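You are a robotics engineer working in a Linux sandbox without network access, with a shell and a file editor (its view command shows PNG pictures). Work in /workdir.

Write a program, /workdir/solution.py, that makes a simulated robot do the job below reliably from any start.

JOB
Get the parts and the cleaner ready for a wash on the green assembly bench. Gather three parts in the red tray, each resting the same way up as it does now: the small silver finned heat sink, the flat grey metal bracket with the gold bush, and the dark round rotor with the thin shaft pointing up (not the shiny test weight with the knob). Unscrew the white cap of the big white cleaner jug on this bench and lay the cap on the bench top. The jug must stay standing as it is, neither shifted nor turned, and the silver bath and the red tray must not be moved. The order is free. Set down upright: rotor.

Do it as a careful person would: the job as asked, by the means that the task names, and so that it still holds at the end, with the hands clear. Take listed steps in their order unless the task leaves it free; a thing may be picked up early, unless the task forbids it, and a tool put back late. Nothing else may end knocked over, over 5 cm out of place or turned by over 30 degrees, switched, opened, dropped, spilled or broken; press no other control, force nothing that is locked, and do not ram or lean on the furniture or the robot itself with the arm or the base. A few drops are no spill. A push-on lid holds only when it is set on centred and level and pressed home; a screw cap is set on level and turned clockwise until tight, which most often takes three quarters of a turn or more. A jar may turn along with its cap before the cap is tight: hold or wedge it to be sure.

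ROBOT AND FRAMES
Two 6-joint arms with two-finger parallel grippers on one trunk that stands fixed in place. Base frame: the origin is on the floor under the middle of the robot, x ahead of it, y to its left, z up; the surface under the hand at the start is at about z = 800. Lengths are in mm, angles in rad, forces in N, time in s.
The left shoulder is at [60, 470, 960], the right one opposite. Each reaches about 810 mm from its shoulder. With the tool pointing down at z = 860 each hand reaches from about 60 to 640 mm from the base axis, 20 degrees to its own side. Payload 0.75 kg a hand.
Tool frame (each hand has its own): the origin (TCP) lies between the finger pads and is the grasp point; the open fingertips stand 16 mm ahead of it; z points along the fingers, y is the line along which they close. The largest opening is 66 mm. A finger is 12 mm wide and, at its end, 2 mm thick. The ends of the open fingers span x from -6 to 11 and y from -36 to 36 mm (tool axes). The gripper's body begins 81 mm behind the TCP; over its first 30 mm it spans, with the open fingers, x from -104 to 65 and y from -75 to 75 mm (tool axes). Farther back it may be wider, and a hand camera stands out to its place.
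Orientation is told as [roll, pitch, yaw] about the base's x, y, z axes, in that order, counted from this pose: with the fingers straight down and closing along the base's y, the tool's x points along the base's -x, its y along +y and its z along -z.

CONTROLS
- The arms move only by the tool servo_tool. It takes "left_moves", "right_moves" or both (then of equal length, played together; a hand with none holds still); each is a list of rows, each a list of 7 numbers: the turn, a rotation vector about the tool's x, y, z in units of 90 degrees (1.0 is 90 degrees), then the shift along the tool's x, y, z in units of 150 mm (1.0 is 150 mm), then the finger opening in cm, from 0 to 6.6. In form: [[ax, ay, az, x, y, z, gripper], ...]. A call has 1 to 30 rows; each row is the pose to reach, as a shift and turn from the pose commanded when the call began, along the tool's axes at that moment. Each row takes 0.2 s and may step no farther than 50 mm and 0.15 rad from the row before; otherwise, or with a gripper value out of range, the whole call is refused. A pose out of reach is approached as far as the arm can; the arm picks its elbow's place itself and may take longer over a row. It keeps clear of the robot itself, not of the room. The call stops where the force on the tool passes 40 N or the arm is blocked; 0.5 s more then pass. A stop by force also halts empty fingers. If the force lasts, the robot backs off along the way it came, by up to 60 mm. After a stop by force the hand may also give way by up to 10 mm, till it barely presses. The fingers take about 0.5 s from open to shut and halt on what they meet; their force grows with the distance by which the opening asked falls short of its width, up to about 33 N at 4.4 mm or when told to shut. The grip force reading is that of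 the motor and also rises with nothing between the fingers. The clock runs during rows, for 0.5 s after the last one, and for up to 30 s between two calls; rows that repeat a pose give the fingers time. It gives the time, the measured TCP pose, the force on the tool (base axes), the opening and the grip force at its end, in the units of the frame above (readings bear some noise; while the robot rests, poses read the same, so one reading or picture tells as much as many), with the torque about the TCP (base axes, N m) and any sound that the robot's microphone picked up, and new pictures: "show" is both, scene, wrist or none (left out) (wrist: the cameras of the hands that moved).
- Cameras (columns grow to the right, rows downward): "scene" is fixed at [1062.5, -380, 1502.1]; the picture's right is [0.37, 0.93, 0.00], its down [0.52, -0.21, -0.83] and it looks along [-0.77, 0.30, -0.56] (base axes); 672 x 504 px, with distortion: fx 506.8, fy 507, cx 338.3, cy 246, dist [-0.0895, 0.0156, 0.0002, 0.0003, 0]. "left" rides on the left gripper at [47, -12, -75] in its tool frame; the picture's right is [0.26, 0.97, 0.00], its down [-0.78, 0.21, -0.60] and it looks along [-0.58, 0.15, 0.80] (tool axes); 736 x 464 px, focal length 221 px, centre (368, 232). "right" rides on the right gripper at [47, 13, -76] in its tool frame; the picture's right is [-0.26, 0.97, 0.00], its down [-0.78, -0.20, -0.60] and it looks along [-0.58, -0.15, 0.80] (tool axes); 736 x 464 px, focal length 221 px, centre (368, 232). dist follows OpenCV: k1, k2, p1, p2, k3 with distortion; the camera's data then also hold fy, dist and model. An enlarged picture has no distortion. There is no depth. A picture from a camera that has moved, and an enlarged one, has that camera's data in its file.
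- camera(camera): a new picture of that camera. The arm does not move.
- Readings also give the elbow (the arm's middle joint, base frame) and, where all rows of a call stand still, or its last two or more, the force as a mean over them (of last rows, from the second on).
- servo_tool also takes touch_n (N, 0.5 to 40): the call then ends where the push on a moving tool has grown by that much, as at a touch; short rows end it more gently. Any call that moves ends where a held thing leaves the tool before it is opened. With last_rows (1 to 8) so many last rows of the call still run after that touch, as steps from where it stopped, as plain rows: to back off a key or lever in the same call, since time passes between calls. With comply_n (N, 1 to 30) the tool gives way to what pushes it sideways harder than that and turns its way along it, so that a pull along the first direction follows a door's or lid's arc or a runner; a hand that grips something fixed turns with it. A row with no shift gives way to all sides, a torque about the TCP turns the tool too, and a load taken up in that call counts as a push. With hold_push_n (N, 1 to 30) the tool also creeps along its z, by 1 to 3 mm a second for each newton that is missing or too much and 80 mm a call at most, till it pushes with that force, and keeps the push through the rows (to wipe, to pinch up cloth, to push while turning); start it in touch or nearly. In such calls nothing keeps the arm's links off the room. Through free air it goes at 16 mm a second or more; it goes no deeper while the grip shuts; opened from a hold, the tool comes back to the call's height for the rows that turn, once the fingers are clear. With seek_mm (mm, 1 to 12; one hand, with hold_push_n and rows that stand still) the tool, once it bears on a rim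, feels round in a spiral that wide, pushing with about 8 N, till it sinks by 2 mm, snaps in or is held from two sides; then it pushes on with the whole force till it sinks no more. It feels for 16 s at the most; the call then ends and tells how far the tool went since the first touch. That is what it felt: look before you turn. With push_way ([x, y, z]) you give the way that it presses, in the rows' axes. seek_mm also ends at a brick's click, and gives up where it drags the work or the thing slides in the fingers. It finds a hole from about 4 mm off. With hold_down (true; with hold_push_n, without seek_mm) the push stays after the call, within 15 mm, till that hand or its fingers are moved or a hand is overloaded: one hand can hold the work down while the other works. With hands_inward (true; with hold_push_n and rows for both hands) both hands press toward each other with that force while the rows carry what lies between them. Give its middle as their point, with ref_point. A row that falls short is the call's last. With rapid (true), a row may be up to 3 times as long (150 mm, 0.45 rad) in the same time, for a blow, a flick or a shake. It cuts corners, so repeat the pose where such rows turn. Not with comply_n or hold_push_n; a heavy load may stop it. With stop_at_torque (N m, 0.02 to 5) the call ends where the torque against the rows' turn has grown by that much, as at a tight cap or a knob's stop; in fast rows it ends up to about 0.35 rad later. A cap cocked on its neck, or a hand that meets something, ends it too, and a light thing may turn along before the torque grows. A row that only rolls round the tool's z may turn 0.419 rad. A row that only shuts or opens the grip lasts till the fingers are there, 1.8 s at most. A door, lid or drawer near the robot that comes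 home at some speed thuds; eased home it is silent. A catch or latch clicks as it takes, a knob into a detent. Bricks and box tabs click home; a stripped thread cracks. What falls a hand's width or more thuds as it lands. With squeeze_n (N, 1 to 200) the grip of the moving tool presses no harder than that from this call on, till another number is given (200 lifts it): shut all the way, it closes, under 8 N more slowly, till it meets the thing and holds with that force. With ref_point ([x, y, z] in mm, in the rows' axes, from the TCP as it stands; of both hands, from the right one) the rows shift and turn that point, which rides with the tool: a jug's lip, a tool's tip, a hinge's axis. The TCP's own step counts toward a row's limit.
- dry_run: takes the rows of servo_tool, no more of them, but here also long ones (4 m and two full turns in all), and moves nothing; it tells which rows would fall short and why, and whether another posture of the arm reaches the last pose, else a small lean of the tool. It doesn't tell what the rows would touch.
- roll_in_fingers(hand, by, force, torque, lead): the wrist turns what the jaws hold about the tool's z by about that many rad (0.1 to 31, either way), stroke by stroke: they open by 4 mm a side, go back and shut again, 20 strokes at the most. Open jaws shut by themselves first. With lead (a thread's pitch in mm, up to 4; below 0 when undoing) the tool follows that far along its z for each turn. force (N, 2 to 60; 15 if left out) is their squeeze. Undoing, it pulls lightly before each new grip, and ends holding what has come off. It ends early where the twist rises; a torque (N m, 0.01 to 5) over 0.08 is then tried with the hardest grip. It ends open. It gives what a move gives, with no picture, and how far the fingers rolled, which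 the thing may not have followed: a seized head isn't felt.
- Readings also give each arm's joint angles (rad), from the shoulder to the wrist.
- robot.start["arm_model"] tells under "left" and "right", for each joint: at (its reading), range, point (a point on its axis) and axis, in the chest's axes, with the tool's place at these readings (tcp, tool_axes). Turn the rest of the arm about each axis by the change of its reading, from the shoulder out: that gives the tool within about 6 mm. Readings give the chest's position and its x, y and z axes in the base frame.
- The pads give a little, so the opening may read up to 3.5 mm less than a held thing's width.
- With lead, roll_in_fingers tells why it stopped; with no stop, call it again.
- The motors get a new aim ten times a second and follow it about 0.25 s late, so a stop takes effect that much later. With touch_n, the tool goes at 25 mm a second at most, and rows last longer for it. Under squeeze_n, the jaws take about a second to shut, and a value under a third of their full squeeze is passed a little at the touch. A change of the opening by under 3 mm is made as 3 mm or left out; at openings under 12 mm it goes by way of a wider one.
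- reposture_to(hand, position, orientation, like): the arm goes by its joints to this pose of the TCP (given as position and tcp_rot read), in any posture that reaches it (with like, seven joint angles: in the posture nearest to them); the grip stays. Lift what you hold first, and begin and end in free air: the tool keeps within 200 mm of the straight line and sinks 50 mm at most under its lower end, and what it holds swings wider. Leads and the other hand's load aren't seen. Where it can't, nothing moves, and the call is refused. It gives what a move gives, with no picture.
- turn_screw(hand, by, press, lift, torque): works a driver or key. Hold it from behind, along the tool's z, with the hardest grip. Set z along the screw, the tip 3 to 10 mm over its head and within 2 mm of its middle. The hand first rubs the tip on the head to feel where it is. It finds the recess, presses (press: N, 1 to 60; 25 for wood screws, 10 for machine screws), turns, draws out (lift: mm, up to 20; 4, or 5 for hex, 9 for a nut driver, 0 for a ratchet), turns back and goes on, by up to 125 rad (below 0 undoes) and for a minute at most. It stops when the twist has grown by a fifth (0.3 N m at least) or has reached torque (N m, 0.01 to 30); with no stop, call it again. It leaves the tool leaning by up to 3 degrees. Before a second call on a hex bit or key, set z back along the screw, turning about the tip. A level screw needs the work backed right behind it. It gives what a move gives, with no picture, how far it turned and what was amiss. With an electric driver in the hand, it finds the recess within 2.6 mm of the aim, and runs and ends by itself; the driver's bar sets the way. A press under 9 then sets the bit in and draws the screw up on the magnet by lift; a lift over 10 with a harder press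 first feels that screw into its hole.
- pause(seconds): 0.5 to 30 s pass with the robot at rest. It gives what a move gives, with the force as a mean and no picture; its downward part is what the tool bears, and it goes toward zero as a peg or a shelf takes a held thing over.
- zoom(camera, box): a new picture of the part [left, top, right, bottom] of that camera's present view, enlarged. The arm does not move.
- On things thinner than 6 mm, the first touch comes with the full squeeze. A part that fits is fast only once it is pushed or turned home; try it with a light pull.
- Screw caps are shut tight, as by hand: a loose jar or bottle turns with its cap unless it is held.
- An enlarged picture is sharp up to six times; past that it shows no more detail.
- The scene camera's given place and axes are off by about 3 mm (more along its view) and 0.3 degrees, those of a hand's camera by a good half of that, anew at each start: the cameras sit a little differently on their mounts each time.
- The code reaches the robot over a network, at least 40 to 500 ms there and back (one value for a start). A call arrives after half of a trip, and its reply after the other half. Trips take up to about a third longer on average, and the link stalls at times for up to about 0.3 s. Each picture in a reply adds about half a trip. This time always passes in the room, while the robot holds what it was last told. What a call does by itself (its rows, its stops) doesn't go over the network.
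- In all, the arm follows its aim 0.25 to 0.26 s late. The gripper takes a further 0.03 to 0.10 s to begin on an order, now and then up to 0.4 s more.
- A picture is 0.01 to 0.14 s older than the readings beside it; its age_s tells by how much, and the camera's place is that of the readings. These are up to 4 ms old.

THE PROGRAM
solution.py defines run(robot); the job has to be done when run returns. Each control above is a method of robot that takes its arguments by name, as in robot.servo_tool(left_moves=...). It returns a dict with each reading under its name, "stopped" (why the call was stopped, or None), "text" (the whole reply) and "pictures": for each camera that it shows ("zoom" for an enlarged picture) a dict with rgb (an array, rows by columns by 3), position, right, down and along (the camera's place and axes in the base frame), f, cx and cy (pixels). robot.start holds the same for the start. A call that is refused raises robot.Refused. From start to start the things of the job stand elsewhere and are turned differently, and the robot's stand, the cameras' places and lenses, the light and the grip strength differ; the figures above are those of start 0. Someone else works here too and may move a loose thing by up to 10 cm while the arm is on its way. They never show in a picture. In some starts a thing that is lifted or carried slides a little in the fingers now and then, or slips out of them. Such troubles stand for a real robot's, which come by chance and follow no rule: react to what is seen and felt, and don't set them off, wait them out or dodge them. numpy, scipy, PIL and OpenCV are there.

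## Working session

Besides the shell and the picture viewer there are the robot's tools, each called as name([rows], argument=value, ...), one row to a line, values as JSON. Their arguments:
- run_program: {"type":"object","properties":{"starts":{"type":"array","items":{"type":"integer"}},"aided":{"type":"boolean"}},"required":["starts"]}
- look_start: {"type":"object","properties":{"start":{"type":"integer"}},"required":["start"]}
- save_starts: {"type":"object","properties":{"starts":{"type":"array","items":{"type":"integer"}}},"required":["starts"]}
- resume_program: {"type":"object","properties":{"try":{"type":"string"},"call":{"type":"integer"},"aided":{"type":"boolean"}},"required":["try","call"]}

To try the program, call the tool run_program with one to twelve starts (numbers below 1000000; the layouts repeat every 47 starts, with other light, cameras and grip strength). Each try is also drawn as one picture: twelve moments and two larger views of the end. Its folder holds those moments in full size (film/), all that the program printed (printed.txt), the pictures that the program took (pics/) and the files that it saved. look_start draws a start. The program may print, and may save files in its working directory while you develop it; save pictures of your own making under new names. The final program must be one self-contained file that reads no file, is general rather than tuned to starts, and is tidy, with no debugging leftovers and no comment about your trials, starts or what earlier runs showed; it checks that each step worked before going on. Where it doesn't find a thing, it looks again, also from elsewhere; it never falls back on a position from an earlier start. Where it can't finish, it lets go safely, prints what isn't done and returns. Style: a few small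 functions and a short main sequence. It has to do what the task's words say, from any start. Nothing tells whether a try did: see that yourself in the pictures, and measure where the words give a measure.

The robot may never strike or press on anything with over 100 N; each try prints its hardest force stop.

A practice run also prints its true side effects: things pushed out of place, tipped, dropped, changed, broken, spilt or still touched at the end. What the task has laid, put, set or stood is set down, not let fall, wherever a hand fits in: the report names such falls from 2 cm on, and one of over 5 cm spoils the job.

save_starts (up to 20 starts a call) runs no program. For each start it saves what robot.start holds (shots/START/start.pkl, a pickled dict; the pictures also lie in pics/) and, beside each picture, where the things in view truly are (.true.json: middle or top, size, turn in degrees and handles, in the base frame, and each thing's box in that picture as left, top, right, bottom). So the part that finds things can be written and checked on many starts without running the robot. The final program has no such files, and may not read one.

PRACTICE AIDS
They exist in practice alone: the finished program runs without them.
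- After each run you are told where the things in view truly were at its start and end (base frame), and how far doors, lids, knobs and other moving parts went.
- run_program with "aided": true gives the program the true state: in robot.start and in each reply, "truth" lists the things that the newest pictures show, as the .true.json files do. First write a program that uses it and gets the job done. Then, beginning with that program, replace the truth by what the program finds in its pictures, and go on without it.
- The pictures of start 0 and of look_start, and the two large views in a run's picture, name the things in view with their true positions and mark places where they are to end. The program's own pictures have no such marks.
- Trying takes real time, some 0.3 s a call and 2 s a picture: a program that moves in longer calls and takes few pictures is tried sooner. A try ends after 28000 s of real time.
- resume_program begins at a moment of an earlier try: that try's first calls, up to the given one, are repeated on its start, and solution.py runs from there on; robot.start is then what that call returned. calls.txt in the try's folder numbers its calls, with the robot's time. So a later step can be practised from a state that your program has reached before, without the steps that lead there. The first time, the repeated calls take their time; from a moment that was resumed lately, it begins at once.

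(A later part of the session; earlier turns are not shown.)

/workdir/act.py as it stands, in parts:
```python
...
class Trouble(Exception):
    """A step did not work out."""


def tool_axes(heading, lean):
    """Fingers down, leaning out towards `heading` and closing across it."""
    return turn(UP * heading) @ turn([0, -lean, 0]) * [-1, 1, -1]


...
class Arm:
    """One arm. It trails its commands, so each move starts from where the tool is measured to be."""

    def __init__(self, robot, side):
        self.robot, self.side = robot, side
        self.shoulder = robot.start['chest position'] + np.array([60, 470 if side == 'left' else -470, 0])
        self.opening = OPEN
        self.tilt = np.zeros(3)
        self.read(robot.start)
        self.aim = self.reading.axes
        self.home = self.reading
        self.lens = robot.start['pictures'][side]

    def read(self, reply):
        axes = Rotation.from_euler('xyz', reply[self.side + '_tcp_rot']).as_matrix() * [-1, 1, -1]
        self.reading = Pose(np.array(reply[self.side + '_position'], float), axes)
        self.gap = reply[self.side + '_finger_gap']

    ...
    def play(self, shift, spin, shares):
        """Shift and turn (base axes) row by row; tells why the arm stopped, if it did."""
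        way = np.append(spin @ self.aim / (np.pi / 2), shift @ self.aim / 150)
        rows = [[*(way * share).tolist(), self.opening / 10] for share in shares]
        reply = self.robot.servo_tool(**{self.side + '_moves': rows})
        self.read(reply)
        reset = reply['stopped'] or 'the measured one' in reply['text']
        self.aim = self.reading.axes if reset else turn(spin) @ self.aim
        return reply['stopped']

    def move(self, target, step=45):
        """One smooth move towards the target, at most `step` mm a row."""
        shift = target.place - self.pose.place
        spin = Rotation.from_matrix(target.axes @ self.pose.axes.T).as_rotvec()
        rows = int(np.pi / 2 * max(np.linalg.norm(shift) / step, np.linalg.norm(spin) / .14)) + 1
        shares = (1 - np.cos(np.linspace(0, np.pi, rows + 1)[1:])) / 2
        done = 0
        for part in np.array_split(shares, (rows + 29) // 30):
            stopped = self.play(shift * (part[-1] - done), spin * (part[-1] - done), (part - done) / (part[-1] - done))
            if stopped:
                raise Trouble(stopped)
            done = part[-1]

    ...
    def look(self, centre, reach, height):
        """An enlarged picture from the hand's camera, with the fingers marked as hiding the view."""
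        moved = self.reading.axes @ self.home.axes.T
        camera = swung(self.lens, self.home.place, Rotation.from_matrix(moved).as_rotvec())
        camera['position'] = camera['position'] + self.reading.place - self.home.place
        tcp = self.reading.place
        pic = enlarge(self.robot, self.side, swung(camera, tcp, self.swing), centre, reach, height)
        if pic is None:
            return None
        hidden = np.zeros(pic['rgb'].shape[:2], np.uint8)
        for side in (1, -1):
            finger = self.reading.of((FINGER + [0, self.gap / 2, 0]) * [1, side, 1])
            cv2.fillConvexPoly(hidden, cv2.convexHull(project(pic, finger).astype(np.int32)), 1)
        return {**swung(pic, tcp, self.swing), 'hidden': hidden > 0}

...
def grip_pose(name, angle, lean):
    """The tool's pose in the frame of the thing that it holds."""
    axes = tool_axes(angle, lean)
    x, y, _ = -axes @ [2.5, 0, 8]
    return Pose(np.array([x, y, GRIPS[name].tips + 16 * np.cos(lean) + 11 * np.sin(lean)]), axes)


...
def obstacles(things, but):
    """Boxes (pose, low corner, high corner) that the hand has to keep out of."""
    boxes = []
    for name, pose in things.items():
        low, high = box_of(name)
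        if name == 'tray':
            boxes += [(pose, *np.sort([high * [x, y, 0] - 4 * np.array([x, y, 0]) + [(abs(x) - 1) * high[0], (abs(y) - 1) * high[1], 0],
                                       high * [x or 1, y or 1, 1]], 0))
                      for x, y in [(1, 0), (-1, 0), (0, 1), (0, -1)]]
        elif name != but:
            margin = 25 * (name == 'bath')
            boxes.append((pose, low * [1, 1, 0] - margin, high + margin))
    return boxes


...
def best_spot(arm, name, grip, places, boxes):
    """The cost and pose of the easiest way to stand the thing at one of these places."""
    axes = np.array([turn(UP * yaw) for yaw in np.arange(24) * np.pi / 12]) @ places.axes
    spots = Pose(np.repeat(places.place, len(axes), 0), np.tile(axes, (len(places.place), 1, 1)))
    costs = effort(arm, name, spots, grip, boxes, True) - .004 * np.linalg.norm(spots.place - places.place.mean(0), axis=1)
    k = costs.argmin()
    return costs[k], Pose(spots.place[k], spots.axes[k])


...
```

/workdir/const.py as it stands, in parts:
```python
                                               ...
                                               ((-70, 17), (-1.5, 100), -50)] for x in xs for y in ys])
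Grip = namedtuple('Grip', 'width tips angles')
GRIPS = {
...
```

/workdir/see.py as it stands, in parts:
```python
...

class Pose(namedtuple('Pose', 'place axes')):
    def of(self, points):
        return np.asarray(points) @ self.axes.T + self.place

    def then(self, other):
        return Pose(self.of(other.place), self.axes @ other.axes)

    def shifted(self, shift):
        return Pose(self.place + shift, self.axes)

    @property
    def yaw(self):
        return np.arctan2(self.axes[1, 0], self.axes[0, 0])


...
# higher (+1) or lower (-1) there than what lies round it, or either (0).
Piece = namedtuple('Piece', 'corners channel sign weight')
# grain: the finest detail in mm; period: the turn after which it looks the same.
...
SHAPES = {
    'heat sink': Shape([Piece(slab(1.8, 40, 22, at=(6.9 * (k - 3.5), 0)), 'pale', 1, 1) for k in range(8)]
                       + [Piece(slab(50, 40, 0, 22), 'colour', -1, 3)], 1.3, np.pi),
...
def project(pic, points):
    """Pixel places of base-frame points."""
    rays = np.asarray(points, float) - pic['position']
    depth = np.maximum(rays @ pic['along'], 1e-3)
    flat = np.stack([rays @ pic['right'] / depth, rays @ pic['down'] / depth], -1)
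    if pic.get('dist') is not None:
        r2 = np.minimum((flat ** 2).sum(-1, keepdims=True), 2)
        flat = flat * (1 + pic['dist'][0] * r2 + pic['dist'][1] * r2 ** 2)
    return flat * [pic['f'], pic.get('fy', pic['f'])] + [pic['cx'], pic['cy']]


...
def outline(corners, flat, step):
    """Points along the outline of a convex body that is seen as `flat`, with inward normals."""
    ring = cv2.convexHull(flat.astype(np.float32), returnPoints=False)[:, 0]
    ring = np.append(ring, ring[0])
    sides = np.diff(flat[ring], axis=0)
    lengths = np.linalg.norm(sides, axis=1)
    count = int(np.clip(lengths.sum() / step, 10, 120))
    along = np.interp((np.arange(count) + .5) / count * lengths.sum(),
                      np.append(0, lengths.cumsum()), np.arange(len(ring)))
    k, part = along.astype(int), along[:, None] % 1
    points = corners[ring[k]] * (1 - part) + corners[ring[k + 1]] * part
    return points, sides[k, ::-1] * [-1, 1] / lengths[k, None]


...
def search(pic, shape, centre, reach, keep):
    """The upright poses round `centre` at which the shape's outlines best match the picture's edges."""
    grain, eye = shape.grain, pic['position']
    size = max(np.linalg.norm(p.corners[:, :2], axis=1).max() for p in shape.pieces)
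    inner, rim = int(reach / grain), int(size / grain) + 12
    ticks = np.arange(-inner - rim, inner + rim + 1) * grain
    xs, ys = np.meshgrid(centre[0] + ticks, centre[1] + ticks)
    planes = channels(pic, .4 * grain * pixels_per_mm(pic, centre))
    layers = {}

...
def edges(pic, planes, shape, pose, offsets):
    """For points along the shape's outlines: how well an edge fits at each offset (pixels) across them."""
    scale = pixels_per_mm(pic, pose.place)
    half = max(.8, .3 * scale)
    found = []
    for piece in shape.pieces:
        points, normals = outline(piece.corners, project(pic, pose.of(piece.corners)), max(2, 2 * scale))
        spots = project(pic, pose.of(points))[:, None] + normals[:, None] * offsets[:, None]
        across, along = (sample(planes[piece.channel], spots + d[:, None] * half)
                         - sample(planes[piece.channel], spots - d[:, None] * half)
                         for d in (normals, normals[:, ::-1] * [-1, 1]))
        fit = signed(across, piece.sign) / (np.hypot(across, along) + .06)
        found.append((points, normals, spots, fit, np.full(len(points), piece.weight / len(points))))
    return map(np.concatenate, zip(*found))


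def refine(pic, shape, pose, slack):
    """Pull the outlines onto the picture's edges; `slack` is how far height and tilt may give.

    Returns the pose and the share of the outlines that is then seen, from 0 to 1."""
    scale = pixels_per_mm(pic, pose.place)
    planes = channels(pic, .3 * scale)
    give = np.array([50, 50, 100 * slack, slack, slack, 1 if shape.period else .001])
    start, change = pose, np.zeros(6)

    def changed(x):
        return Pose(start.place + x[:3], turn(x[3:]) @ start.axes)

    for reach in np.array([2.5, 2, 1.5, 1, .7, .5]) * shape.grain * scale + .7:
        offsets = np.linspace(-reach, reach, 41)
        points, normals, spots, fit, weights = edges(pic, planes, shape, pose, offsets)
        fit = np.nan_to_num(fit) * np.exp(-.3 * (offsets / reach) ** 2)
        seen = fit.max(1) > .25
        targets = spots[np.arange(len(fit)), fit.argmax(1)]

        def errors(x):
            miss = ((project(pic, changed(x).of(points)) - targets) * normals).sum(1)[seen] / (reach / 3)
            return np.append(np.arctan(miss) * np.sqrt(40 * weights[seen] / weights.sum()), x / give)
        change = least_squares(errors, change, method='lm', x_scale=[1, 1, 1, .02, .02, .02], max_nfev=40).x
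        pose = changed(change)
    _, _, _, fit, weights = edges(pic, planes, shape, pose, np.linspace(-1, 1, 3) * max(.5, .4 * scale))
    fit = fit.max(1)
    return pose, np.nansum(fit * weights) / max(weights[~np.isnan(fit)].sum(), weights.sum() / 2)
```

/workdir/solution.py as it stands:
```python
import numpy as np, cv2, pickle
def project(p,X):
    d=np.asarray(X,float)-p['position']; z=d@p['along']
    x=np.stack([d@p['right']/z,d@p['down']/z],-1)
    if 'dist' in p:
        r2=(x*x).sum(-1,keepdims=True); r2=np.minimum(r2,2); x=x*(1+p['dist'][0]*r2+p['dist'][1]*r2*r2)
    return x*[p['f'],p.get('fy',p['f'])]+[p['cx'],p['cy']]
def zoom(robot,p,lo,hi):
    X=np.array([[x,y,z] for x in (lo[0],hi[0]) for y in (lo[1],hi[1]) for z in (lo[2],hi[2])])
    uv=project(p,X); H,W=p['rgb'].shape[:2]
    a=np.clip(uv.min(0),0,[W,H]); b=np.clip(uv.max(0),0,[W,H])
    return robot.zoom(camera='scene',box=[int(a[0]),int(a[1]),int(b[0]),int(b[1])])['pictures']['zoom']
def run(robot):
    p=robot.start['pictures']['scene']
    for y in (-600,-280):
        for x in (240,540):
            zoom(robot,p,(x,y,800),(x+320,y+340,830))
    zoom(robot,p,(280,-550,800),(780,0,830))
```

View /workdir/v/a.png

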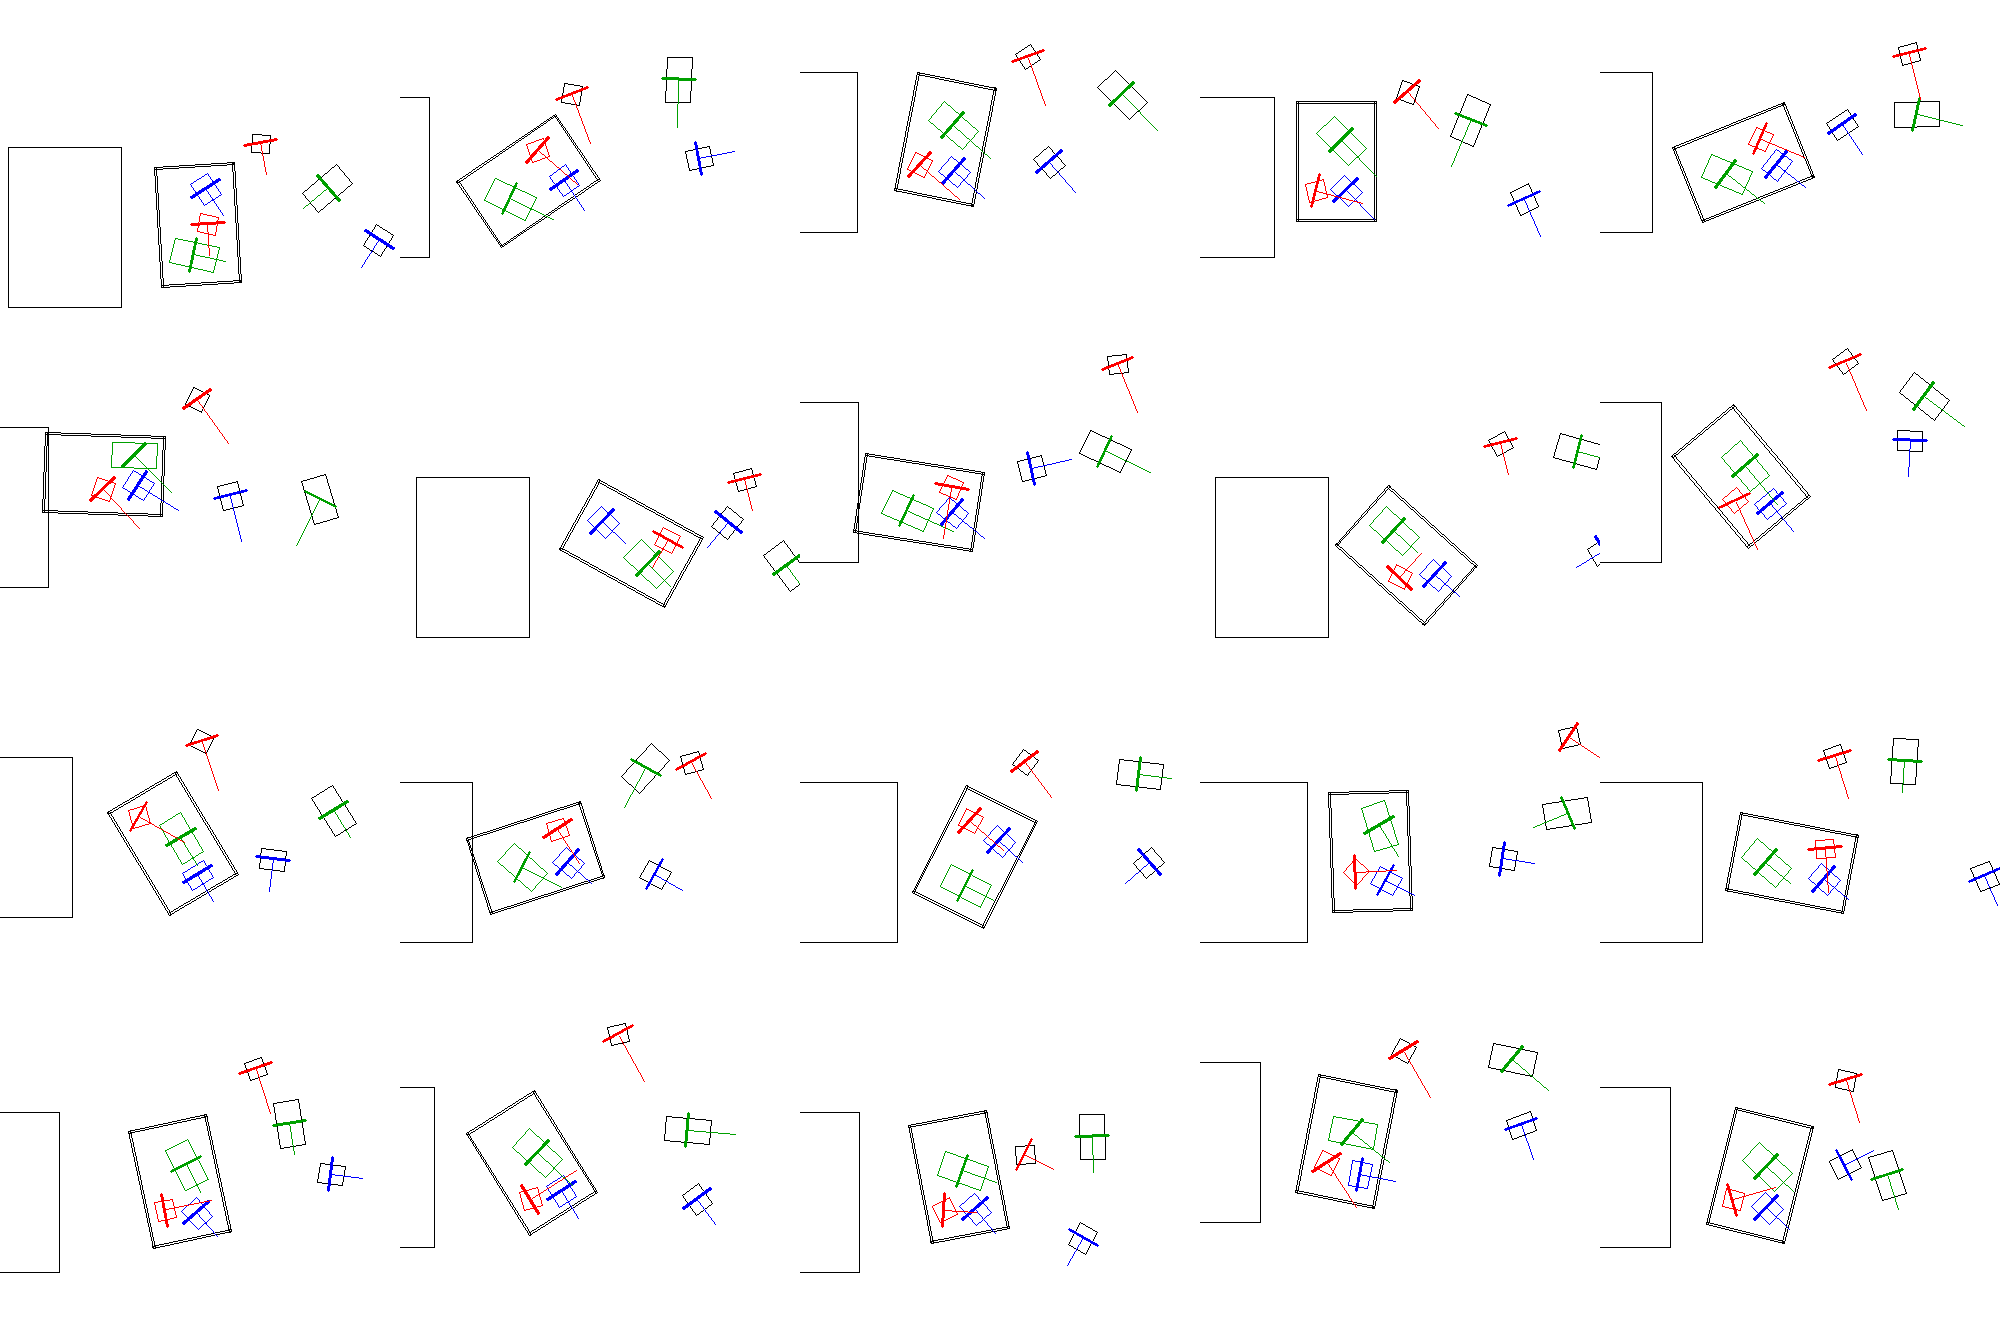

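```bash
cd /workdir; cat > core.py <<'E'
"""Gather the heat sink, the bracket and the rotor in the red tray, and take the cap off the cleaner jug.

Things are found by matching their outlines in the scene camera's pictures, and are then
measured from close by with the hand's own camera. Lengths are in mm, angles in rad.
"""
from collections import namedtuple
from itertools import product

import cv2
import numpy as np
from scipy.optimize import least_squares
from scipy.spatial.transform import Rotation

BENCH = 800.0       # height of the bench top
FLOOR = 5.0         # thickness of the tray's floor and walls
OPEN = 66.0         # widest finger opening
CARRY = 70.0        # how high things are lifted to be carried
STROKE = 1.5        # turn of the cap in one stroke; the jug's handle leaves no room for more
UP = np.array([0.0, 0.0, 1.0])
PARTS = ('bracket', 'heat sink', 'rotor')


class Trouble(Exception):
    """A step did not work out."""


# ---------------------------------------------------------------- geometry

def turn(vector):
    return Rotation.from_rotvec(vector).as_matrix()


def spin_between(start, end):
    return Rotation.from_matrix(end @ start.T).as_rotvec()


class Pose(namedtuple('Pose', 'place axes')):
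    def of(self, points):
        return np.asarray(points) @ self.axes.T + self.place

    def then(self, other):
        return Pose(self.of(other.place), self.axes @ other.axes)

    def raised(self, height):
        return Pose(self.place + UP * height, self.axes)

    def backed(self, length, ahead=0):
        return Pose(self.of([-ahead, 0, -length]), self.axes)

    def distance(self, other):
        return np.linalg.norm((self.place - other.place)[:2])

    @property
    def yaw(self):
        return np.arctan2(-self.axes[0, 1], self.axes[1, 1])


def standing(place, yaw=0.0):
    return Pose(np.array(place, float), turn(UP * yaw))


def tool_axes(heading, lean):
    """Fingers down, leaning out towards `heading` and closing across it."""
    return turn(UP * heading) @ turn([0, -lean, 0]) * [-1, 1, -1]


def disc(radius, *heights, at=(0, 0)):
    angles = np.linspace(0, 2 * np.pi, 36, endpoint=False)
    return np.array([[at[0] + radius * np.cos(a), at[1] + radius * np.sin(a), z]
                     for z in heights for a in angles])


def slab(length, width, *heights, at=(0, 0), bevel=0):
    corners = [(length / 2 - bevel, width / 2), (length / 2, width / 2 - bevel)]
    return np.array([[at[0] + i * x, at[1] + j * y, z] for z in heights
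                     for x, y in corners for i in (-1, 1) for j in (-1, 1)])


# ---------------------------------------------------------------- what the things look like

# A piece is a convex body whose outline shows in one colour channel: it is higher (+1)
# or lower (-1) there than what lies round it, or either (0).
Piece = namedtuple('Piece', 'corners channel sign weight')


class Shape(namedtuple('Shape', 'pieces grain period sure')):
    """Pieces, finest detail, the turn after which it looks the same, and the score of a sure match."""

    @property
    def box(self):
        corners = np.vstack([piece.corners for piece in self.pieces])
        return corners.min(0), corners.max(0)

    @property
    def radius(self):
        return max(np.hypot(*piece.corners[:, :2].T).max() for piece in self.pieces)


JUG_SHOULDER = slab(170, 110, 259, at=(45, 0), bevel=19)
CAP_BASE = 297      # height of the cap's lower edge on the jug; bath and jug are placed by the cap's axis
SHAPES = {
    'bracket': Shape([Piece(slab(90, 50, 8), 'pale', 1, 4),
                      Piece(disc(3.8, 8, at=(37, 15)), 'light', -1, 1),
                      Piece(disc(3.8, 8, at=(-37, -15)), 'light', -1, 1),
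                      Piece(disc(11, 22, 31.5), 'gold', 1, 2)], 2, np.pi, .7),
    'heat sink': Shape([Piece(slab(1.8, 40, 22, at=(6.9 * (k - 3.5), 0)), 'pale', 1, 1) for k in range(8)]
                       + [Piece(slab(50, 40, 0, 22), 'colour', -1, 3)], 1.3, np.pi, .6),
    'rotor': Shape([Piece(disc(18.5, 0, 21.5), 'light', -1, 3),
                    Piece(disc(3.8, 50), 'pale', 1, 1)], 1.5, 0, .75),
    'tray': Shape([Piece(slab(240, 160, 0, 22), 'red', 1, 1)], 4, np.pi, .68),
    'bath': Shape([Piece(slab(270, 176, 180, at=(42, 3)), 'pale', 1, 2),
                   Piece(slab(215, 122, 180, at=(42, 3)), 'pale', -1, 2),
                   Piece(JUG_SHOULDER, 'pale', 1, 2),
                   Piece(disc(22.5, CAP_BASE, CAP_BASE + 22), 'pale', 1, 3)], 3.5, 2 * np.pi, .5),
    'jug': Shape([Piece(JUG_SHOULDER, 'pale', 0, 1),
                  Piece(disc(22, CAP_BASE + 22), 'pale', 0, 1)], 2, 2 * np.pi, .6),
    'cap': Shape([Piece(disc(22, 22), 'pale', 0, 2), Piece(disc(22.5, 0, 21), 'pale', 0, 1)], 1.5, 0, .7),
}

# Width between the pads, height of the fingertips, and the headings of the hand with their costs.
Grip = namedtuple('Grip', 'width tips angles')
ANY_WAY = [(angle, 0) for angle in np.arange(24) * np.pi / 12]
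GRIPS = {
    'bracket': Grip(36, 11, [(a + b, abs(a)) for a in np.linspace(-.75, .75, 7) for b in (0, np.pi)]),
    'heat sink': Grip(40, 4, [(0, 0), (np.pi, 0), (np.pi / 2, 2), (-np.pi / 2, 2)]),
    'rotor': Grip(37, 4, ANY_WAY),
    'cap': Grip(45, 3, ANY_WAY),
}

# One finger, from the face of its pad outwards, and the front of the gripper's body (tool frame).
FINGER = np.array([(x, y, z) for xs, ys, z in [((-6, 11), (0, 3), 16), ((-9, 12), (0, 18), 0),
                                               ((-12, 14), (0, 42), -20), ((-22, 17), (0, 45), -50)]
                   for x in xs for y in ys], float)
BODY = np.array([(x, y, -81) for x, y in [(65, 0), (65, 30), (25, 75), (-40, 75), (-104, 45), (-104, 0)]])


# ---------------------------------------------------------------- pictures

def project(pic, points):
    """Pixel places of base-frame points."""
    rays = np.asarray(points, float) - pic['position']
    depth = np.maximum(rays @ pic['along'], 1)
    flat = np.stack([rays @ pic['right'] / depth, rays @ pic['down'] / depth], -1)
    if pic.get('dist') is not None:
        r2 = np.minimum((flat ** 2).sum(-1, keepdims=True), 2)
        flat = flat * (1 + pic['dist'][0] * r2 + pic['dist'][1] * r2 ** 2)
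    return flat * [pic['f'], pic.get('fy', pic['f'])] + [pic['cx'], pic['cy']]


def pixels_per_mm(pic, point):
    return pic['f'] / max((point - pic['position']) @ pic['along'], 30)


def carried(pic, start, end):
    """The picture as if its camera had gone along from one pose to another."""
    spin = end.axes @ start.axes.T
    return {**pic, 'position': end.place + spin @ (pic['position'] - start.place),
            **{key: spin @ pic[key] for key in ('right', 'down', 'along')}}


def enlarge(robot, name, camera, centre, reach, height):
    """An enlarged picture of the space within `reach` of `centre`."""
    pixels = project(camera, disc(reach, 0, height) + centre)
    size = np.array(camera['rgb'].shape[1::-1])
    corner = np.clip(pixels.min(0), 0, size - 40)
    box = np.append(corner, np.clip(pixels.max(0), corner + 40, size))
    return robot.zoom(camera=name, box=box.astype(int).tolist())['pictures']['zoom']


def channels(pic, blur):
    """Colour channels on a log scale, unknown (NaN) where the fingers hide the view."""
    r, g, b = cv2.split(np.log(cv2.GaussianBlur(pic['rgb'].astype(np.float32), (0, 0), max(blur, .3)) + 12))
    pale, light = np.minimum(np.minimum(r, g), b), np.maximum(np.maximum(r, g), b)
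    planes = {'pale': pale, 'light': light, 'colour': light - pale, 'gold': r - b, 'red': r - g}
    for plane in planes.values():
        plane[pic.get('hidden', [])] = np.nan
    return planes


def sample(plane, pixels):
    return cv2.remap(plane, (pixels - .5).astype(np.float32), None, cv2.INTER_LINEAR,
                     borderMode=cv2.BORDER_CONSTANT, borderValue=np.nan)


def outline(corners, flat, step):
    """Points along the outline of a convex body that is seen as `flat`, with inward normals."""
    ring = cv2.convexHull(flat.astype(np.float32), returnPoints=False)[:, 0]
    ring = np.append(ring, ring[0])
    sides = np.diff(flat[ring], axis=0)
    lengths = np.linalg.norm(sides, axis=1) + 1e-9
    count = int(np.clip(lengths.sum() / step, 10, 120))
    along = np.interp((np.arange(count) + .5) / count * lengths.sum(),
                      np.append(0, lengths.cumsum()), np.arange(len(ring)))
    k, part = along.astype(int), along[:, None] % 1
    points = corners[ring[k]] * (1 - part) + corners[ring[k + 1]] * part
    return points, sides[k, ::-1] * [-1, 1] / lengths[k, None]


def signed(response, sign):
    return response * sign if sign else np.abs(response)


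def search(pic, shape, centre, reach, keep):
    """The upright poses round `centre` at which the shape's outlines best match the picture's edges."""
    grain, eye = shape.grain, pic['position']
    inner, rim = int(reach / grain), int(shape.radius / grain) + 12
    span, ticks = 2 * inner + 1, np.arange(-inner - rim, inner + rim + 1) * grain
    xs, ys = np.meshgrid(centre[0] + ticks, centre[1] + ticks)
    planes = channels(pic, .4 * grain * pixels_per_mm(pic, centre + UP * shape.box[1]))
    layers = {}

    def slopes(channel, z):
        if (channel, z) not in layers:
            level = sample(planes[channel], project(pic, np.dstack([xs, ys, np.full_like(xs, z)])))
            slope = np.dstack([cv2.Sobel(level, -1, 1, 0), cv2.Sobel(level, -1, 0, 1)]) / 8
            layers[channel, z] = cv2.split(np.nan_to_num(slope / (np.linalg.norm(slope, axis=2, keepdims=True) + .02)))
        return layers[channel, z]

    def onto(points, z):
        return (eye + (points - eye) * ((z - eye[2]) / (points[:, 2] - eye[2]))[:, None])[:, :2]

    best, best_yaw = np.full((span, span), -np.inf), np.zeros((span, span))
    for yaw in np.linspace(0, shape.period, int(shape.period * shape.radius / grain / 2.4) + 1, endpoint=False):
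        total = np.zeros((span, span), np.float32)
        for piece in shape.pieces:
            corners = standing(centre, yaw).of(piece.corners)
            points, normals = outline(corners, onto(corners, corners[:, 2].mean()), 5 * grain)
            heights = centre[2] + np.round((points[:, 2] - centre[2]) / 7.5) * 7.5
            cells = np.round((onto(points, heights) - centre[:2]) / grain).astype(int).clip(-rim, rim) + rim
            for (i, j), z, normal in zip(cells, heights, normals * piece.weight / len(points)):
                gx, gy = (slope[j:j + span, i:i + span] for slope in slopes(piece.channel, z))
                total += signed(cv2.addWeighted(gx, normal[0], gy, normal[1], 0), piece.sign)
        best_yaw[total > best] = yaw
        best = np.maximum(best, total)
    peaks = np.argwhere(best == cv2.dilate(best, np.ones((9, 9))))
    return [standing([xs[0, i + rim], ys[j + rim, 0], centre[2]], best_yaw[j, i])
            for j, i in peaks[np.argsort(-best[tuple(peaks.T)])[:keep]]]


def edges(pic, planes, shape, pose, offsets, half):
    """For points along the shape's outlines: how well an edge fits at each offset (pixels) across them."""
    found = []
    for piece in shape.pieces:
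        points, normals = outline(piece.corners, project(pic, pose.of(piece.corners)), 4 * half)
        spots = project(pic, pose.of(points))[:, None] + normals[:, None] * offsets[:, None]
        across, along = (sample(planes[piece.channel], spots + way[:, None] * half)
                         - sample(planes[piece.channel], spots - way[:, None] * half)
                         for way in (normals, normals[:, ::-1] * [-1, 1]))
        fit = signed(across, piece.sign) / (np.hypot(across, along) + .04)
        found.append((points, normals, spots, fit, np.full(len(points), piece.weight / len(points))))
    return map(np.concatenate, zip(*found))


def refine(pic, shape, start, slack):
    """Pull the outlines onto the picture's edges; `slack` is how far height and tilt may give.

    Returns a score from 0 to 1 for how well they then fit, and the pose."""
    scale = pixels_per_mm(pic, start.place + UP * shape.box[1])
    planes, half = channels(pic, .3 * scale), max(.8, .3 * scale)
    give = np.array([50, 50, 100 * slack, slack, slack, 1 if shape.period else .001])
    middle = start.of(np.mean(shape.box, 0))

    def changed(x):
        return Pose(middle + x[:3] + turn(x[3:]) @ (start.place - middle), turn(x[3:]) @ start.axes)

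    change = np.zeros(6)
    for reach in np.array([2.5, 2, 1.5, 1, .7, .5]) * shape.grain * scale + .7:
        offsets = np.linspace(-reach, reach, 41)
        points, normals, spots, fit, weights = edges(pic, planes, shape, changed(change), offsets, half)
        fit = np.nan_to_num(fit) * np.exp(-.3 * (offsets / reach) ** 2)
        targets = spots[np.arange(len(fit)), fit.argmax(1)]
        trust = np.sqrt(40 * weights / weights.sum()) * (fit.max(1) > .2)

        def errors(x):
            miss = ((project(pic, changed(x).of(points)) - targets) * normals).sum(1)
            return np.append(np.arctan(miss / (reach / 3)) * trust, x / give)
        change = least_squares(errors, change, method='lm', x_scale=[1, 1, 1, .02, .02, .02], max_nfev=40).x
    *_, fit, weights = edges(pic, planes, shape, changed(change), np.array([-1, 0, 1]) * max(.5, .4 * scale), half)
    fit = fit.max(1)
    return np.nansum(fit * weights) / max(weights[~np.isnan(fit)].sum(), .6 * weights.sum()), changed(change)


def matches(pic, shape, centre, reach, slack=.005, keep=4):
    """Scores and poses of the best matches within `reach` of `centre`."""
    return [refine(pic, shape, start, slack) for start in search(pic, shape, centre, reach, keep)]


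def best_of(scored):
    return max(scored, key=lambda entry: entry[0])


# ---------------------------------------------------------------- arms

class Arm:
    """One arm. It trails its commands, so each move starts from where the tool is measured to be."""

    def __init__(self, robot, side):
        self.robot, self.side = robot, side
        self.shoulder = robot.start['chest position'] + np.array([60, 470 if side == 'left' else -470, 0])
        self.opening = OPEN
        self.skew = np.eye(3)       # how the hand is turned from its reading; this goes round with the shoulder
        self.read(robot.start)
        self.aim, self.home, self.camera = self.reading.axes, self.reading, robot.start['pictures'][side]

    def read(self, reply):
        axes = Rotation.from_euler('xyz', reply[self.side + '_tcp_rot']).as_matrix() * [-1, 1, -1]
        self.reading = Pose(np.array(reply[self.side + '_position'], float), axes)
        self.gap = reply[self.side + '_finger_gap']

    def bearing(self, place):
        return np.arctan2(place[..., 1] - self.shoulder[1], place[..., 0] - self.shoulder[0])

    @property
    def pose(self):
        around = turn(UP * self.bearing(self.reading.place))
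        return Pose(self.reading.place, around @ self.skew @ around.T @ self.reading.axes)

    def play(self, shift, spin, shares):
        """Shift and turn (base axes) row by row; tells why the arm stopped, if it did."""
        way = np.append(spin @ self.aim / (np.pi / 2), shift @ self.aim / 150)
        rows = [[*(way * share).tolist(), self.opening / 10] for share in shares]
        reply = self.robot.servo_tool(**{self.side + '_moves': rows})
        self.read(reply)
        reset = reply['stopped'] or 'the measured one' in reply['text']
        self.aim = self.reading.axes if reset else turn(spin * shares[-1]) @ self.aim
        return reply['stopped']

    def move(self, target, step=45):
        """One smooth move towards the target, at most `step` mm a row."""
        shift, spin = target.place - self.pose.place, spin_between(self.pose.axes, target.axes)
        rows = int(np.pi / 2 * max(np.linalg.norm(shift) / step, np.linalg.norm(spin) / .14)) + 1
        shares = (1 - np.cos(np.linspace(0, np.pi, rows + 1))) / 2
        for first in range(0, rows, 30):
            stopped = self.play(shift, spin, shares[first + 1:first + 31] - shares[first])
            if stopped:
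                raise Trouble(stopped)

    def reach(self, target, within=8, step=45):
        """Move until the tool is measured at the target; returns the distance that is left."""
        for _ in range(5):
            self.move(target, step)
            miss = np.linalg.norm(target.place - self.pose.place)
            if miss < within:
                break
        return miss

    def travel(self, target, over=40):
        """Go up, across and down to the target."""
        height = max(target.place[2] + over, self.pose.place[2])
        if self.pose.distance(target) > 60:
            if height > self.pose.place[2] + 10:
                self.reach(self.pose.raised(height - self.pose.place[2]), 15)
            self.move(target.raised(over))
        self.reach(target)

    def grip(self, opening):
        self.opening = opening
        self.play(np.zeros(3), np.zeros(3), [1])

    def roll(self, angle):
        """Turn about the fingers' axis, anticlockwise seen from above."""
        rows = int(abs(angle) / .3) + 1
        stopped = self.play(np.zeros(3), -angle * self.aim[:, 2], np.arange(1, rows + 1) / rows)
        if stopped:
            raise Trouble(stopped)

    def holds(self, name):
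        return self.opening == 0 and self.gap > GRIPS[name].width - 8

    def lookout(self, centre, height):
        """The pose from which the hand looks down on `centre` from that height."""
        bearing, far = self.bearing(centre), np.linalg.norm((centre - self.shoulder)[:2])
        radius = np.clip(far - .5 * (height - centre[2]), 300, 520)
        place = [*self.shoulder[:2] + radius * np.array([np.cos(bearing), np.sin(bearing)]), height]
        return Pose(np.array(place), tool_axes(bearing, max(np.arctan2(far - radius, height - centre[2]), .15)))

    def look(self, centre, reach, height):
        """An enlarged picture from the hand's camera, with the fingers marked as hiding the view."""
        pic = enlarge(self.robot, self.side, carried(self.camera, self.home, self.pose), centre, reach, height)
        pic = carried(pic, self.reading, self.pose)
        hidden = np.zeros(pic['rgb'].shape[:2], np.uint8)
        finger = np.vstack([FINGER + [0, -1, 1], FINGER + [1, 4, 1], [[-70, 0, -50], [-70, 100, -50], [17, 100, -50]]])
        for side in (1, -1):
            corners = project(pic, self.pose.of((finger + [0, self.gap / 2, 0]) * [1, side, 1]))
            cv2.fillConvexPoly(hidden, cv2.convexHull(corners.astype(np.int32)), 1)
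        return {**pic, 'hidden': hidden > 0}

    def inspect(self, name, guess, reach=40):
        """Where a thing near `guess` stands as seen from the hand. Its tilt tells the hand's own skew."""
        shape, hand = SHAPES[name], self.pose
        low, high = shape.box
        pic = self.look(guess.place + UP * low, shape.radius + reach / 2, high[2] - low[2])
        found = []
        for tilt in .06 * np.array([[0, 0, 0], [1, 0, 0], [-1, 0, 0], [0, 1, 0], [0, -1, 0]]):
            view = carried(pic, hand, Pose(hand.place, turn(tilt) @ hand.axes))
            for score, pose in matches(view, shape, guess.place, reach, .07, 2):
                back = turn(-tilt)
                found.append((score, Pose(hand.place + back @ (pose.place - hand.place), back @ pose.axes)))
            if best_of(found)[0] > shape.sure + .1:
                break
        score, pose = best_of(found)
        if score < shape.sure - .05 or pose.axes[2, 2] < .98:
            raise Trouble(f'the hand does not see the {name} standing where it was expected')
        fix = turn(np.cross(pose.axes[:, 2], UP))
        twist = Pose(pose.place, fix @ pose.axes).yaw - guess.yaw
        twist = (twist + shape.period / 2) % shape.period - shape.period / 2 if shape.period else 0
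        if shape.radius > 100 and abs(twist) < .12:
            fix, twist = turn(-UP * twist) @ fix, 0
        around = turn(UP * self.bearing(hand.place))
        self.skew = around.T @ fix @ around @ self.skew
        return standing(hand.place + fix @ (pose.place - hand.place), guess.yaw + twist)


# ---------------------------------------------------------------- planning

def grip_pose(name, angle, lean):
    """The tool's pose in the frame of the thing that it holds."""
    axes = tool_axes(angle, lean)
    x, y, _ = -axes @ [2.5, 0, 8]
    return Pose(np.array([x, y, GRIPS[name].tips + 16 * np.cos(lean) + 11 * np.sin(lean)]), axes)


def obstacles(things, but):
    """Boxes (pose, low corner, high corner) that the hand has to keep out of."""
    boxes = []
    for name, pose in things.items():
        low, high = SHAPES[name].box
        if name == 'tray':
            for inward in np.eye(3)[:2] * (high - low - FLOOR):
                boxes += [(pose, low + inward, high), (pose, low, high - inward)]
        elif name != but:
            margin = 30 * (name == 'bath')
            boxes.append((pose, low * [1, 1, 0] - margin, high + margin))
    return boxes


def crowding(points, boxes):
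    """A cost for each set of points that rises steeply as it nears the boxes."""
    total = 0
    for pose, low, high in boxes:
        local = (points - pose.place) @ pose.axes
        distance = np.linalg.norm(np.maximum(low - local, local - high).clip(0), axis=-1)
        total = total + np.exp((12 - distance.min(-1)) / 4)
    return total


def strain(arm, places, axes):
    """A cost for tool poses that leave the arm stretched, twisted or near its wrist's dead point."""
    total = 0
    for lift in (0, CARRY):
        wrist = places + UP * lift - 200 * axes[..., 2]
        bearing, length = arm.bearing(wrist), np.linalg.norm(wrist - arm.shoulder, axis=-1)
        pitch = np.arcsin((wrist - arm.shoulder)[..., 2] / length) - np.arccos(np.minimum(length / 606, 1))
        forearm = np.stack([np.cos(pitch) * np.cos(bearing), np.cos(pitch) * np.sin(bearing), np.sin(pitch)], -1)
        across = np.stack([-np.sin(bearing), np.cos(bearing), 0 * bearing], -1)
        bend = (np.cross(forearm, axes[..., 2]) * across).sum(-1)
        twist = 1 - (axes[..., 1] * across).sum(-1)
        total = (total + ((length - 575).clip(0) / 12) ** 2 + ((.4 - bend).clip(0) / .15) ** 2
                 + .5 * twist + 10 * (twist - .8).clip(0))
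    return total


def effort(arm, name, spots, grip, boxes, placing):
    """The cost of taking or setting down a thing at each of these poses with this grip."""
    half = np.vstack([FINGER + [0, GRIPS[name].width / 2 + (6 if placing else 12), 0], BODY])
    points = grip.of(np.vstack([half, half * [1, -1, 1]]))
    if placing:
        low, high = SHAPES[name].box
        points = np.vstack([points, list(product(*np.linspace(low, high, 4).T[:2], [10]))])
    points = points @ spots.axes.swapaxes(-1, -2) + spots.place[..., None, :]
    return strain(arm, spots.place + spots.axes @ grip.place, spots.axes @ grip.axes) + crowding(points, boxes)


def best_spot(arm, name, grip, places, boxes):
    """The cost and pose of the easiest way to stand the thing at one of these places."""
    axes = turn(np.outer(np.arange(24) * np.pi / 12, UP))
    spots = Pose(np.repeat(places, len(axes), 0), np.tile(axes, (len(places), 1, 1)))
    costs = effort(arm, name, spots, grip, boxes, True) + .002 * np.linalg.norm(spots.place - arm.pose.place, axis=1)
    k = costs.argmin()
    return costs[k], Pose(spots.place[k], spots.axes[k])


def clutter(planes, pic, part, angle):
    """A cost for what lies, other than bare bench, where the fingers would come down."""
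    lane = [[x, side * y, 12] for x in (-14, 0, 14) for y in range(36, 70, 4) for side in (1, -1)]
    pixels = project(pic, standing(part.place, part.yaw + angle).of(lane))[None]
    pale, red = sample(planes['pale'], pixels), sample(planes['red'], pixels)
    return np.mean((red > -.15) * (1.5 + 6 * (pale > np.nanmedian(planes['pale']) + .5)))


def best_grip(arm, name, part, pic, places, boxes):
    """The grip that suits both where the thing is and where it is to go, leaning no more than needed."""
    planes, choices = channels(pic, 1), []
    extra = {angle: cost + clutter(planes, pic, part, angle) for angle, cost in GRIPS[name].angles}
    for lean in np.arange(0, .8, .11):
        cost, angle = min((effort(arm, name, part, grip_pose(name, angle, lean), boxes, False) + extra[angle], angle)
                          for angle in extra)
        grip = grip_pose(name, angle, lean)
        choices.append((-cost - 3 * lean - best_spot(arm, name, grip, places, boxes)[0], grip))
    return best_of(choices)[1]


# ---------------------------------------------------------------- the job

class Job:
    def __init__(self, robot):
        self.robot = robot
        self.left, self.right = Arm(robot, 'left'), Arm(robot, 'right')
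        self.things = {}                # where each thing was last seen
        self.pictures = {}              # the picture that it was found in
        self.doubts = []                # places where a closer look did not show the thing
        self.done = set()
        self.scene_shift = np.zeros(3)  # from the scene camera's figures to the right hand's

    def scene(self, centre, reach, height):
        pic = enlarge(self.robot, 'scene', self.robot.start['pictures']['scene'], centre, reach, height)
        return {**pic, 'position': pic['position'] + self.scene_shift}

    def views(self, arm, shape):
        """Pictures of the bench within the arm's reach: whole, then piece by piece, then from the hand."""
        middle = np.array([arm.shoulder[0] + 450, arm.shoulder[1] / 2, BENCH])
        yield self.scene(middle, 400, shape.box[1][2]), middle, 390
        cells = [middle + [x, y, 0] for x, y in product((-170, 170), repeat=2)]
        for cell in cells:
            yield self.scene(cell, 220 + shape.radius, shape.box[1][2]), cell, 220
        for cell in cells:
            arm.travel(arm.lookout(cell, 1190), 0)
            yield arm.look(cell, 220 + shape.radius, shape.box[1][2]), cell, 220

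    def find(self, arm, name):
        shape, found = SHAPES[name], []
        for pic, centre, reach in self.views(arm, shape):
            for score, pose in matches(pic, shape, centre, reach):
                score -= .15 * sum(other == name and pose.distance(place) < 25 for other, place in self.doubts)
                found.append((score, pose, pic))
            if best_of(found)[0] > shape.sure:
                break
        score, pose, pic = best_of(found)
        if score < shape.sure - .2:
            raise Trouble(f'the {name} was not found')
        self.things[name], self.pictures[name] = standing([*pose.place[:2], BENCH], pose.yaw), pic
        return self.things[name]

    def measure(self, arm, name, guess):
        try:
            return arm.inspect(name, guess)
        except Trouble:
            self.doubts.append((name, guess))
            raise

    def survey(self):
        """Find everything, and measure the tray from the hand."""
        self.find(self.left, 'bath')
        for name in PARTS:
            self.find(self.right, name)
        guess = self.find(self.right, 'tray')
        self.right.travel(self.right.lookout(guess.place, 1060), 0)
        self.things['tray'] = self.measure(self.right, 'tray', guess)
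        self.scene_shift = self.scene_shift + (self.things['tray'].place - guess.place) * [1, 1, 0]

    def tray_places(self):
        return self.things['tray'].of(list(product(range(-80, 81, 10), range(-40, 41, 10), [FLOOR])))

    def in_tray(self, pose):
        tray = self.things['tray']
        return (np.abs((pose.place - tray.place) @ tray.axes)[:2] < SHAPES['tray'].box[1][:2] - 18).all()

    def take(self, arm, name, places):
        """Pick a thing up from where it was last seen; returns the grip."""
        for _ in range(3):
            guess = self.things[name]
            grip = best_grip(arm, name, guess, self.pictures[name], places, obstacles(self.things, name))
            arm.travel(guess.then(grip).backed(70, 20))
            part = self.things[name] = self.measure(arm, name, guess)
            if part.distance(guess) < 20 and np.cos(part.yaw - guess.yaw) > .97:
                break
        arm.reach(part.then(grip).backed(28), 3, 25)
        if arm.reach(part.then(grip), 1.5, 12) > 5:
            raise Trouble(f'the fingers do not get round the {name}')
        arm.grip(0)
        if not arm.holds(name):
            raise Trouble(f'the fingers missed the {name}')
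        return grip

    def set_down(self, arm, name, spot, grip):
        """Lower the thing onto the spot, let go, and see that it stands there."""
        arm.reach(spot.then(grip).raised(16), 4, 30)
        arm.move(spot.then(grip).raised(-3), 8)
        arm.grip(min(arm.gap + 14, OPEN))
        arm.reach(spot.then(grip).raised(55), 20)
        arm.grip(OPEN)
        arm.reach(spot.then(grip).backed(70, 20))
        self.things[name] = self.measure(arm, name, spot)

    def gather(self, name):
        arm = self.right
        grip = self.take(arm, name, self.tray_places())
        arm.reach(arm.pose.raised(CARRY), 10, 30)
        _, spot = best_spot(arm, name, grip, self.tray_places(), obstacles(self.things, name))
        arm.reach(spot.then(grip).raised(CARRY), 10, 35)
        self.set_down(arm, name, spot, grip)
        if not self.in_tray(self.things[name]):
            raise Trouble(f'the {name} is not in the tray')

    def bare_places(self, arm, jug):
        """Places on the arm's side of the bath with nothing but green bench round them."""
        centre = np.array([jug.place[0] + 50, jug.place[1] + 280, BENCH])
        pic = arm.look(centre, 200, 0)
        grid = np.dstack(np.meshgrid(np.arange(-180, 181, 10), np.arange(-180, 181, 10), 0)) + centre
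        green = sample(channels(pic, 1)['red'], project(pic, grid)) < -.15
        room = 10 * cv2.distanceTransform(np.pad(green, 1).astype(np.uint8), cv2.DIST_L2, 5)[1:-1, 1:-1]
        if room.max() < 45:
            raise Trouble('there is no free place for the cap')
        return grid[room >= min(room.max() - 10, 70)]

    def uncap(self):
        arm = self.left
        guess = self.things['bath']
        grip = Pose(UP * 19, tool_axes(0, 0))
        arm.travel(guess.raised(CAP_BASE).then(grip).backed(65), 0)
        jug = self.measure(arm, 'jug', guess)
        places = self.bare_places(arm, jug)
        cap = standing(jug.place + UP * CAP_BASE, jug.yaw - STROKE / 2)
        arm.reach(cap.then(grip).backed(30), 3, 25)
        arm.reach(cap.then(grip).backed(8), 2, 12)
        cap = self.measure(arm, 'cap', cap)
        arm.reach(cap.then(grip), 1, 12)
        for stroke in range(7):
            if stroke:
                arm.grip(58)
                arm.roll(-STROKE)
            arm.grip(0)
            if not arm.holds('cap'):
                raise Trouble('the fingers missed the cap')
            arm.roll(STROKE)
        arm.reach(arm.pose.raised(60), 10, 15)
        _, spot = best_spot(arm, 'cap', grip, places, obstacles(self.things, 'cap'))
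        target = spot.then(grip)
        arm.reach(target.raised(arm.pose.place[2] - target.place[2]), 15, 35)
        arm.reach(target.raised(CARRY), 10, 35)
        self.set_down(arm, 'cap', spot, grip)


def run(robot):
    job = Job(robot)
    job.survey()
    for name in PARTS:
        job.gather(name)
    job.right.travel(job.right.home, 0)
    job.uncap()
    job.left.reach(job.left.pose.raised(330), 20)
E
cat > dbg.py <<'E'


# ======== development only ========
import pickle as _pk, time as _time, traceback as _tb
np.set_printoptions(suppress=True, precision=1, linewidth=200)
_TN = {'heat sink':'heat sink','bracket':'bracket','rotor':'magnet rotor','tray':'tray','bath':'cleaner jug cap','jug':'cleaner jug cap','cap':'cleaner jug cap'}
_T, _S = {}, {'t': 0, 'n': 0, 'calls': 0}
_log = open('log.txt', 'w')
def _p(*a): print(f"[{_S['calls']} {_S['t']:.0f}s]", *a, file=_log, flush=True)
def _tr(name):
    t = _T.get(_TN[name]); return f"true {t['centre']} {t.get('yaw')} tilt {t.get('tilt')}" if t else ''
def _ps(p): return f"{p.place} {np.degrees(p.yaw):.0f}"
class _Spy:
    def __init__(s, r): s._r = r; s.start = r.start; s.Refused = r.Refused; s._t(r.start)
    def _t(s, rep):
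        for t in rep.get('truth') or []: _T[t['name']] = t
        _S['t'] = rep.get('time_s', _S['t']); _S['rep'] = rep
    def __getattr__(s, k):
        def f(*a, **kw):
            rep = getattr(s._r, k)(*a, **kw); _S['calls'] += 1; s._t(rep)
            if rep.get('stopped') or 'short' in rep['text'] or 'measured one' in rep['text'] or 'sound' in rep['text'].lower():
                _p('   TEXT', ' / '.join(l for l in rep['text'].split('\n') if not l.startswith(('left_', 'right_', 'chest', 'time_s')))[:400])
            return rep
        return f
def _wrap(owner, name, after):
    old = getattr(owner, name) if isinstance(owner, type) else globals()[name]
    def new(*a, **k):
        try: r = old(*a, **k)
        except Trouble as e: after(e, *a, **k); raise
        after(r, *a, **k); return r
    setattr(owner, name, new) if isinstance(owner, type) else globals().__setitem__(name, new)
def _mv(r, a, target, *x, **k):
    rep = _S['rep']; s = a.side
    _p('     move', s[0], target.place, 'err', a.pose.place - target.place, np.degrees(spin_between(target.axes, a.pose.axes)), 'F', np.array(rep[s+'_force']).round(), 'g', a.gap, 'q', np.array(rep[s+'_joint angles'])[[0,1,3,4,5,6]], r or '')
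_wrap(Arm, 'move', _mv)
_wrap(Arm, 'grip', lambda r, a, o: _p('   grip', round(o), '->', a.gap, a.pose.place, 'F', np.array(_S['rep'][a.side+'_force']).round()))
_wrap(Arm, 'roll', lambda r, a, o: _p('   roll', o, a.gap, a.pose.place, 'F', np.array(_S['rep'][a.side+'_force']).round(), 'Tz', _S['rep'][a.side+'_wrist_torque'][2]))
def _keep(r, *a, **k): _S['pic'] = r
_wrap(Arm, 'look', _keep)
_sc = []
_wrap(None, 'matches', lambda r, *a, **k: _sc.append(round(float(best_of(r)[0]), 2)))
def _ins(r, a, name, guess, *x, **k):
    _S['n'] += 1
    _pk.dump(dict(name=name, pic=_S['pic'], guess=tuple(guess), tcp=a.reading.place, side=a.side, truth=dict(_T), seen=None if isinstance(r, Exception) else tuple(r)), open(f"ins{_S['n']:02d}.pkl", 'wb'))
    _p(f"INSPECT {_S['n']}", name, list(_sc), r if isinstance(r, Exception) else _ps(r), 'guess', _ps(guess), _tr(name), 'skew', np.degrees(Rotation.from_matrix(a.skew).as_rotvec())); _sc.clear()
_wrap(Arm, 'inspect', _ins)
def _fd(r, j, arm, name, *x, **k): _p('FIND', name, list(_sc), r if isinstance(r, Exception) else _ps(r), _tr(name)); _sc.clear()
_wrap(Job, 'find', _fd)
_wrap(None, 'best_grip', lambda r, arm, name, *x: _p('GRIP', name, 'angle', round(np.degrees(r.yaw)), 'lean', round(float(np.arccos(-r.axes[2,2])), 2)))
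_run = run
def run(robot):
    try: _run(_Spy(robot))
    except Exception: _p(_tb.format_exc()); print(_tb.format_exc()[-600:])
    _p('END')
E
cat > mk.sh <<'E'
#!/bin/sh
cat core.py dbg.py > solution.py
E
chmod +x mk.sh; ./mk.sh; python -c "import core"
```

```text
(no output)
```

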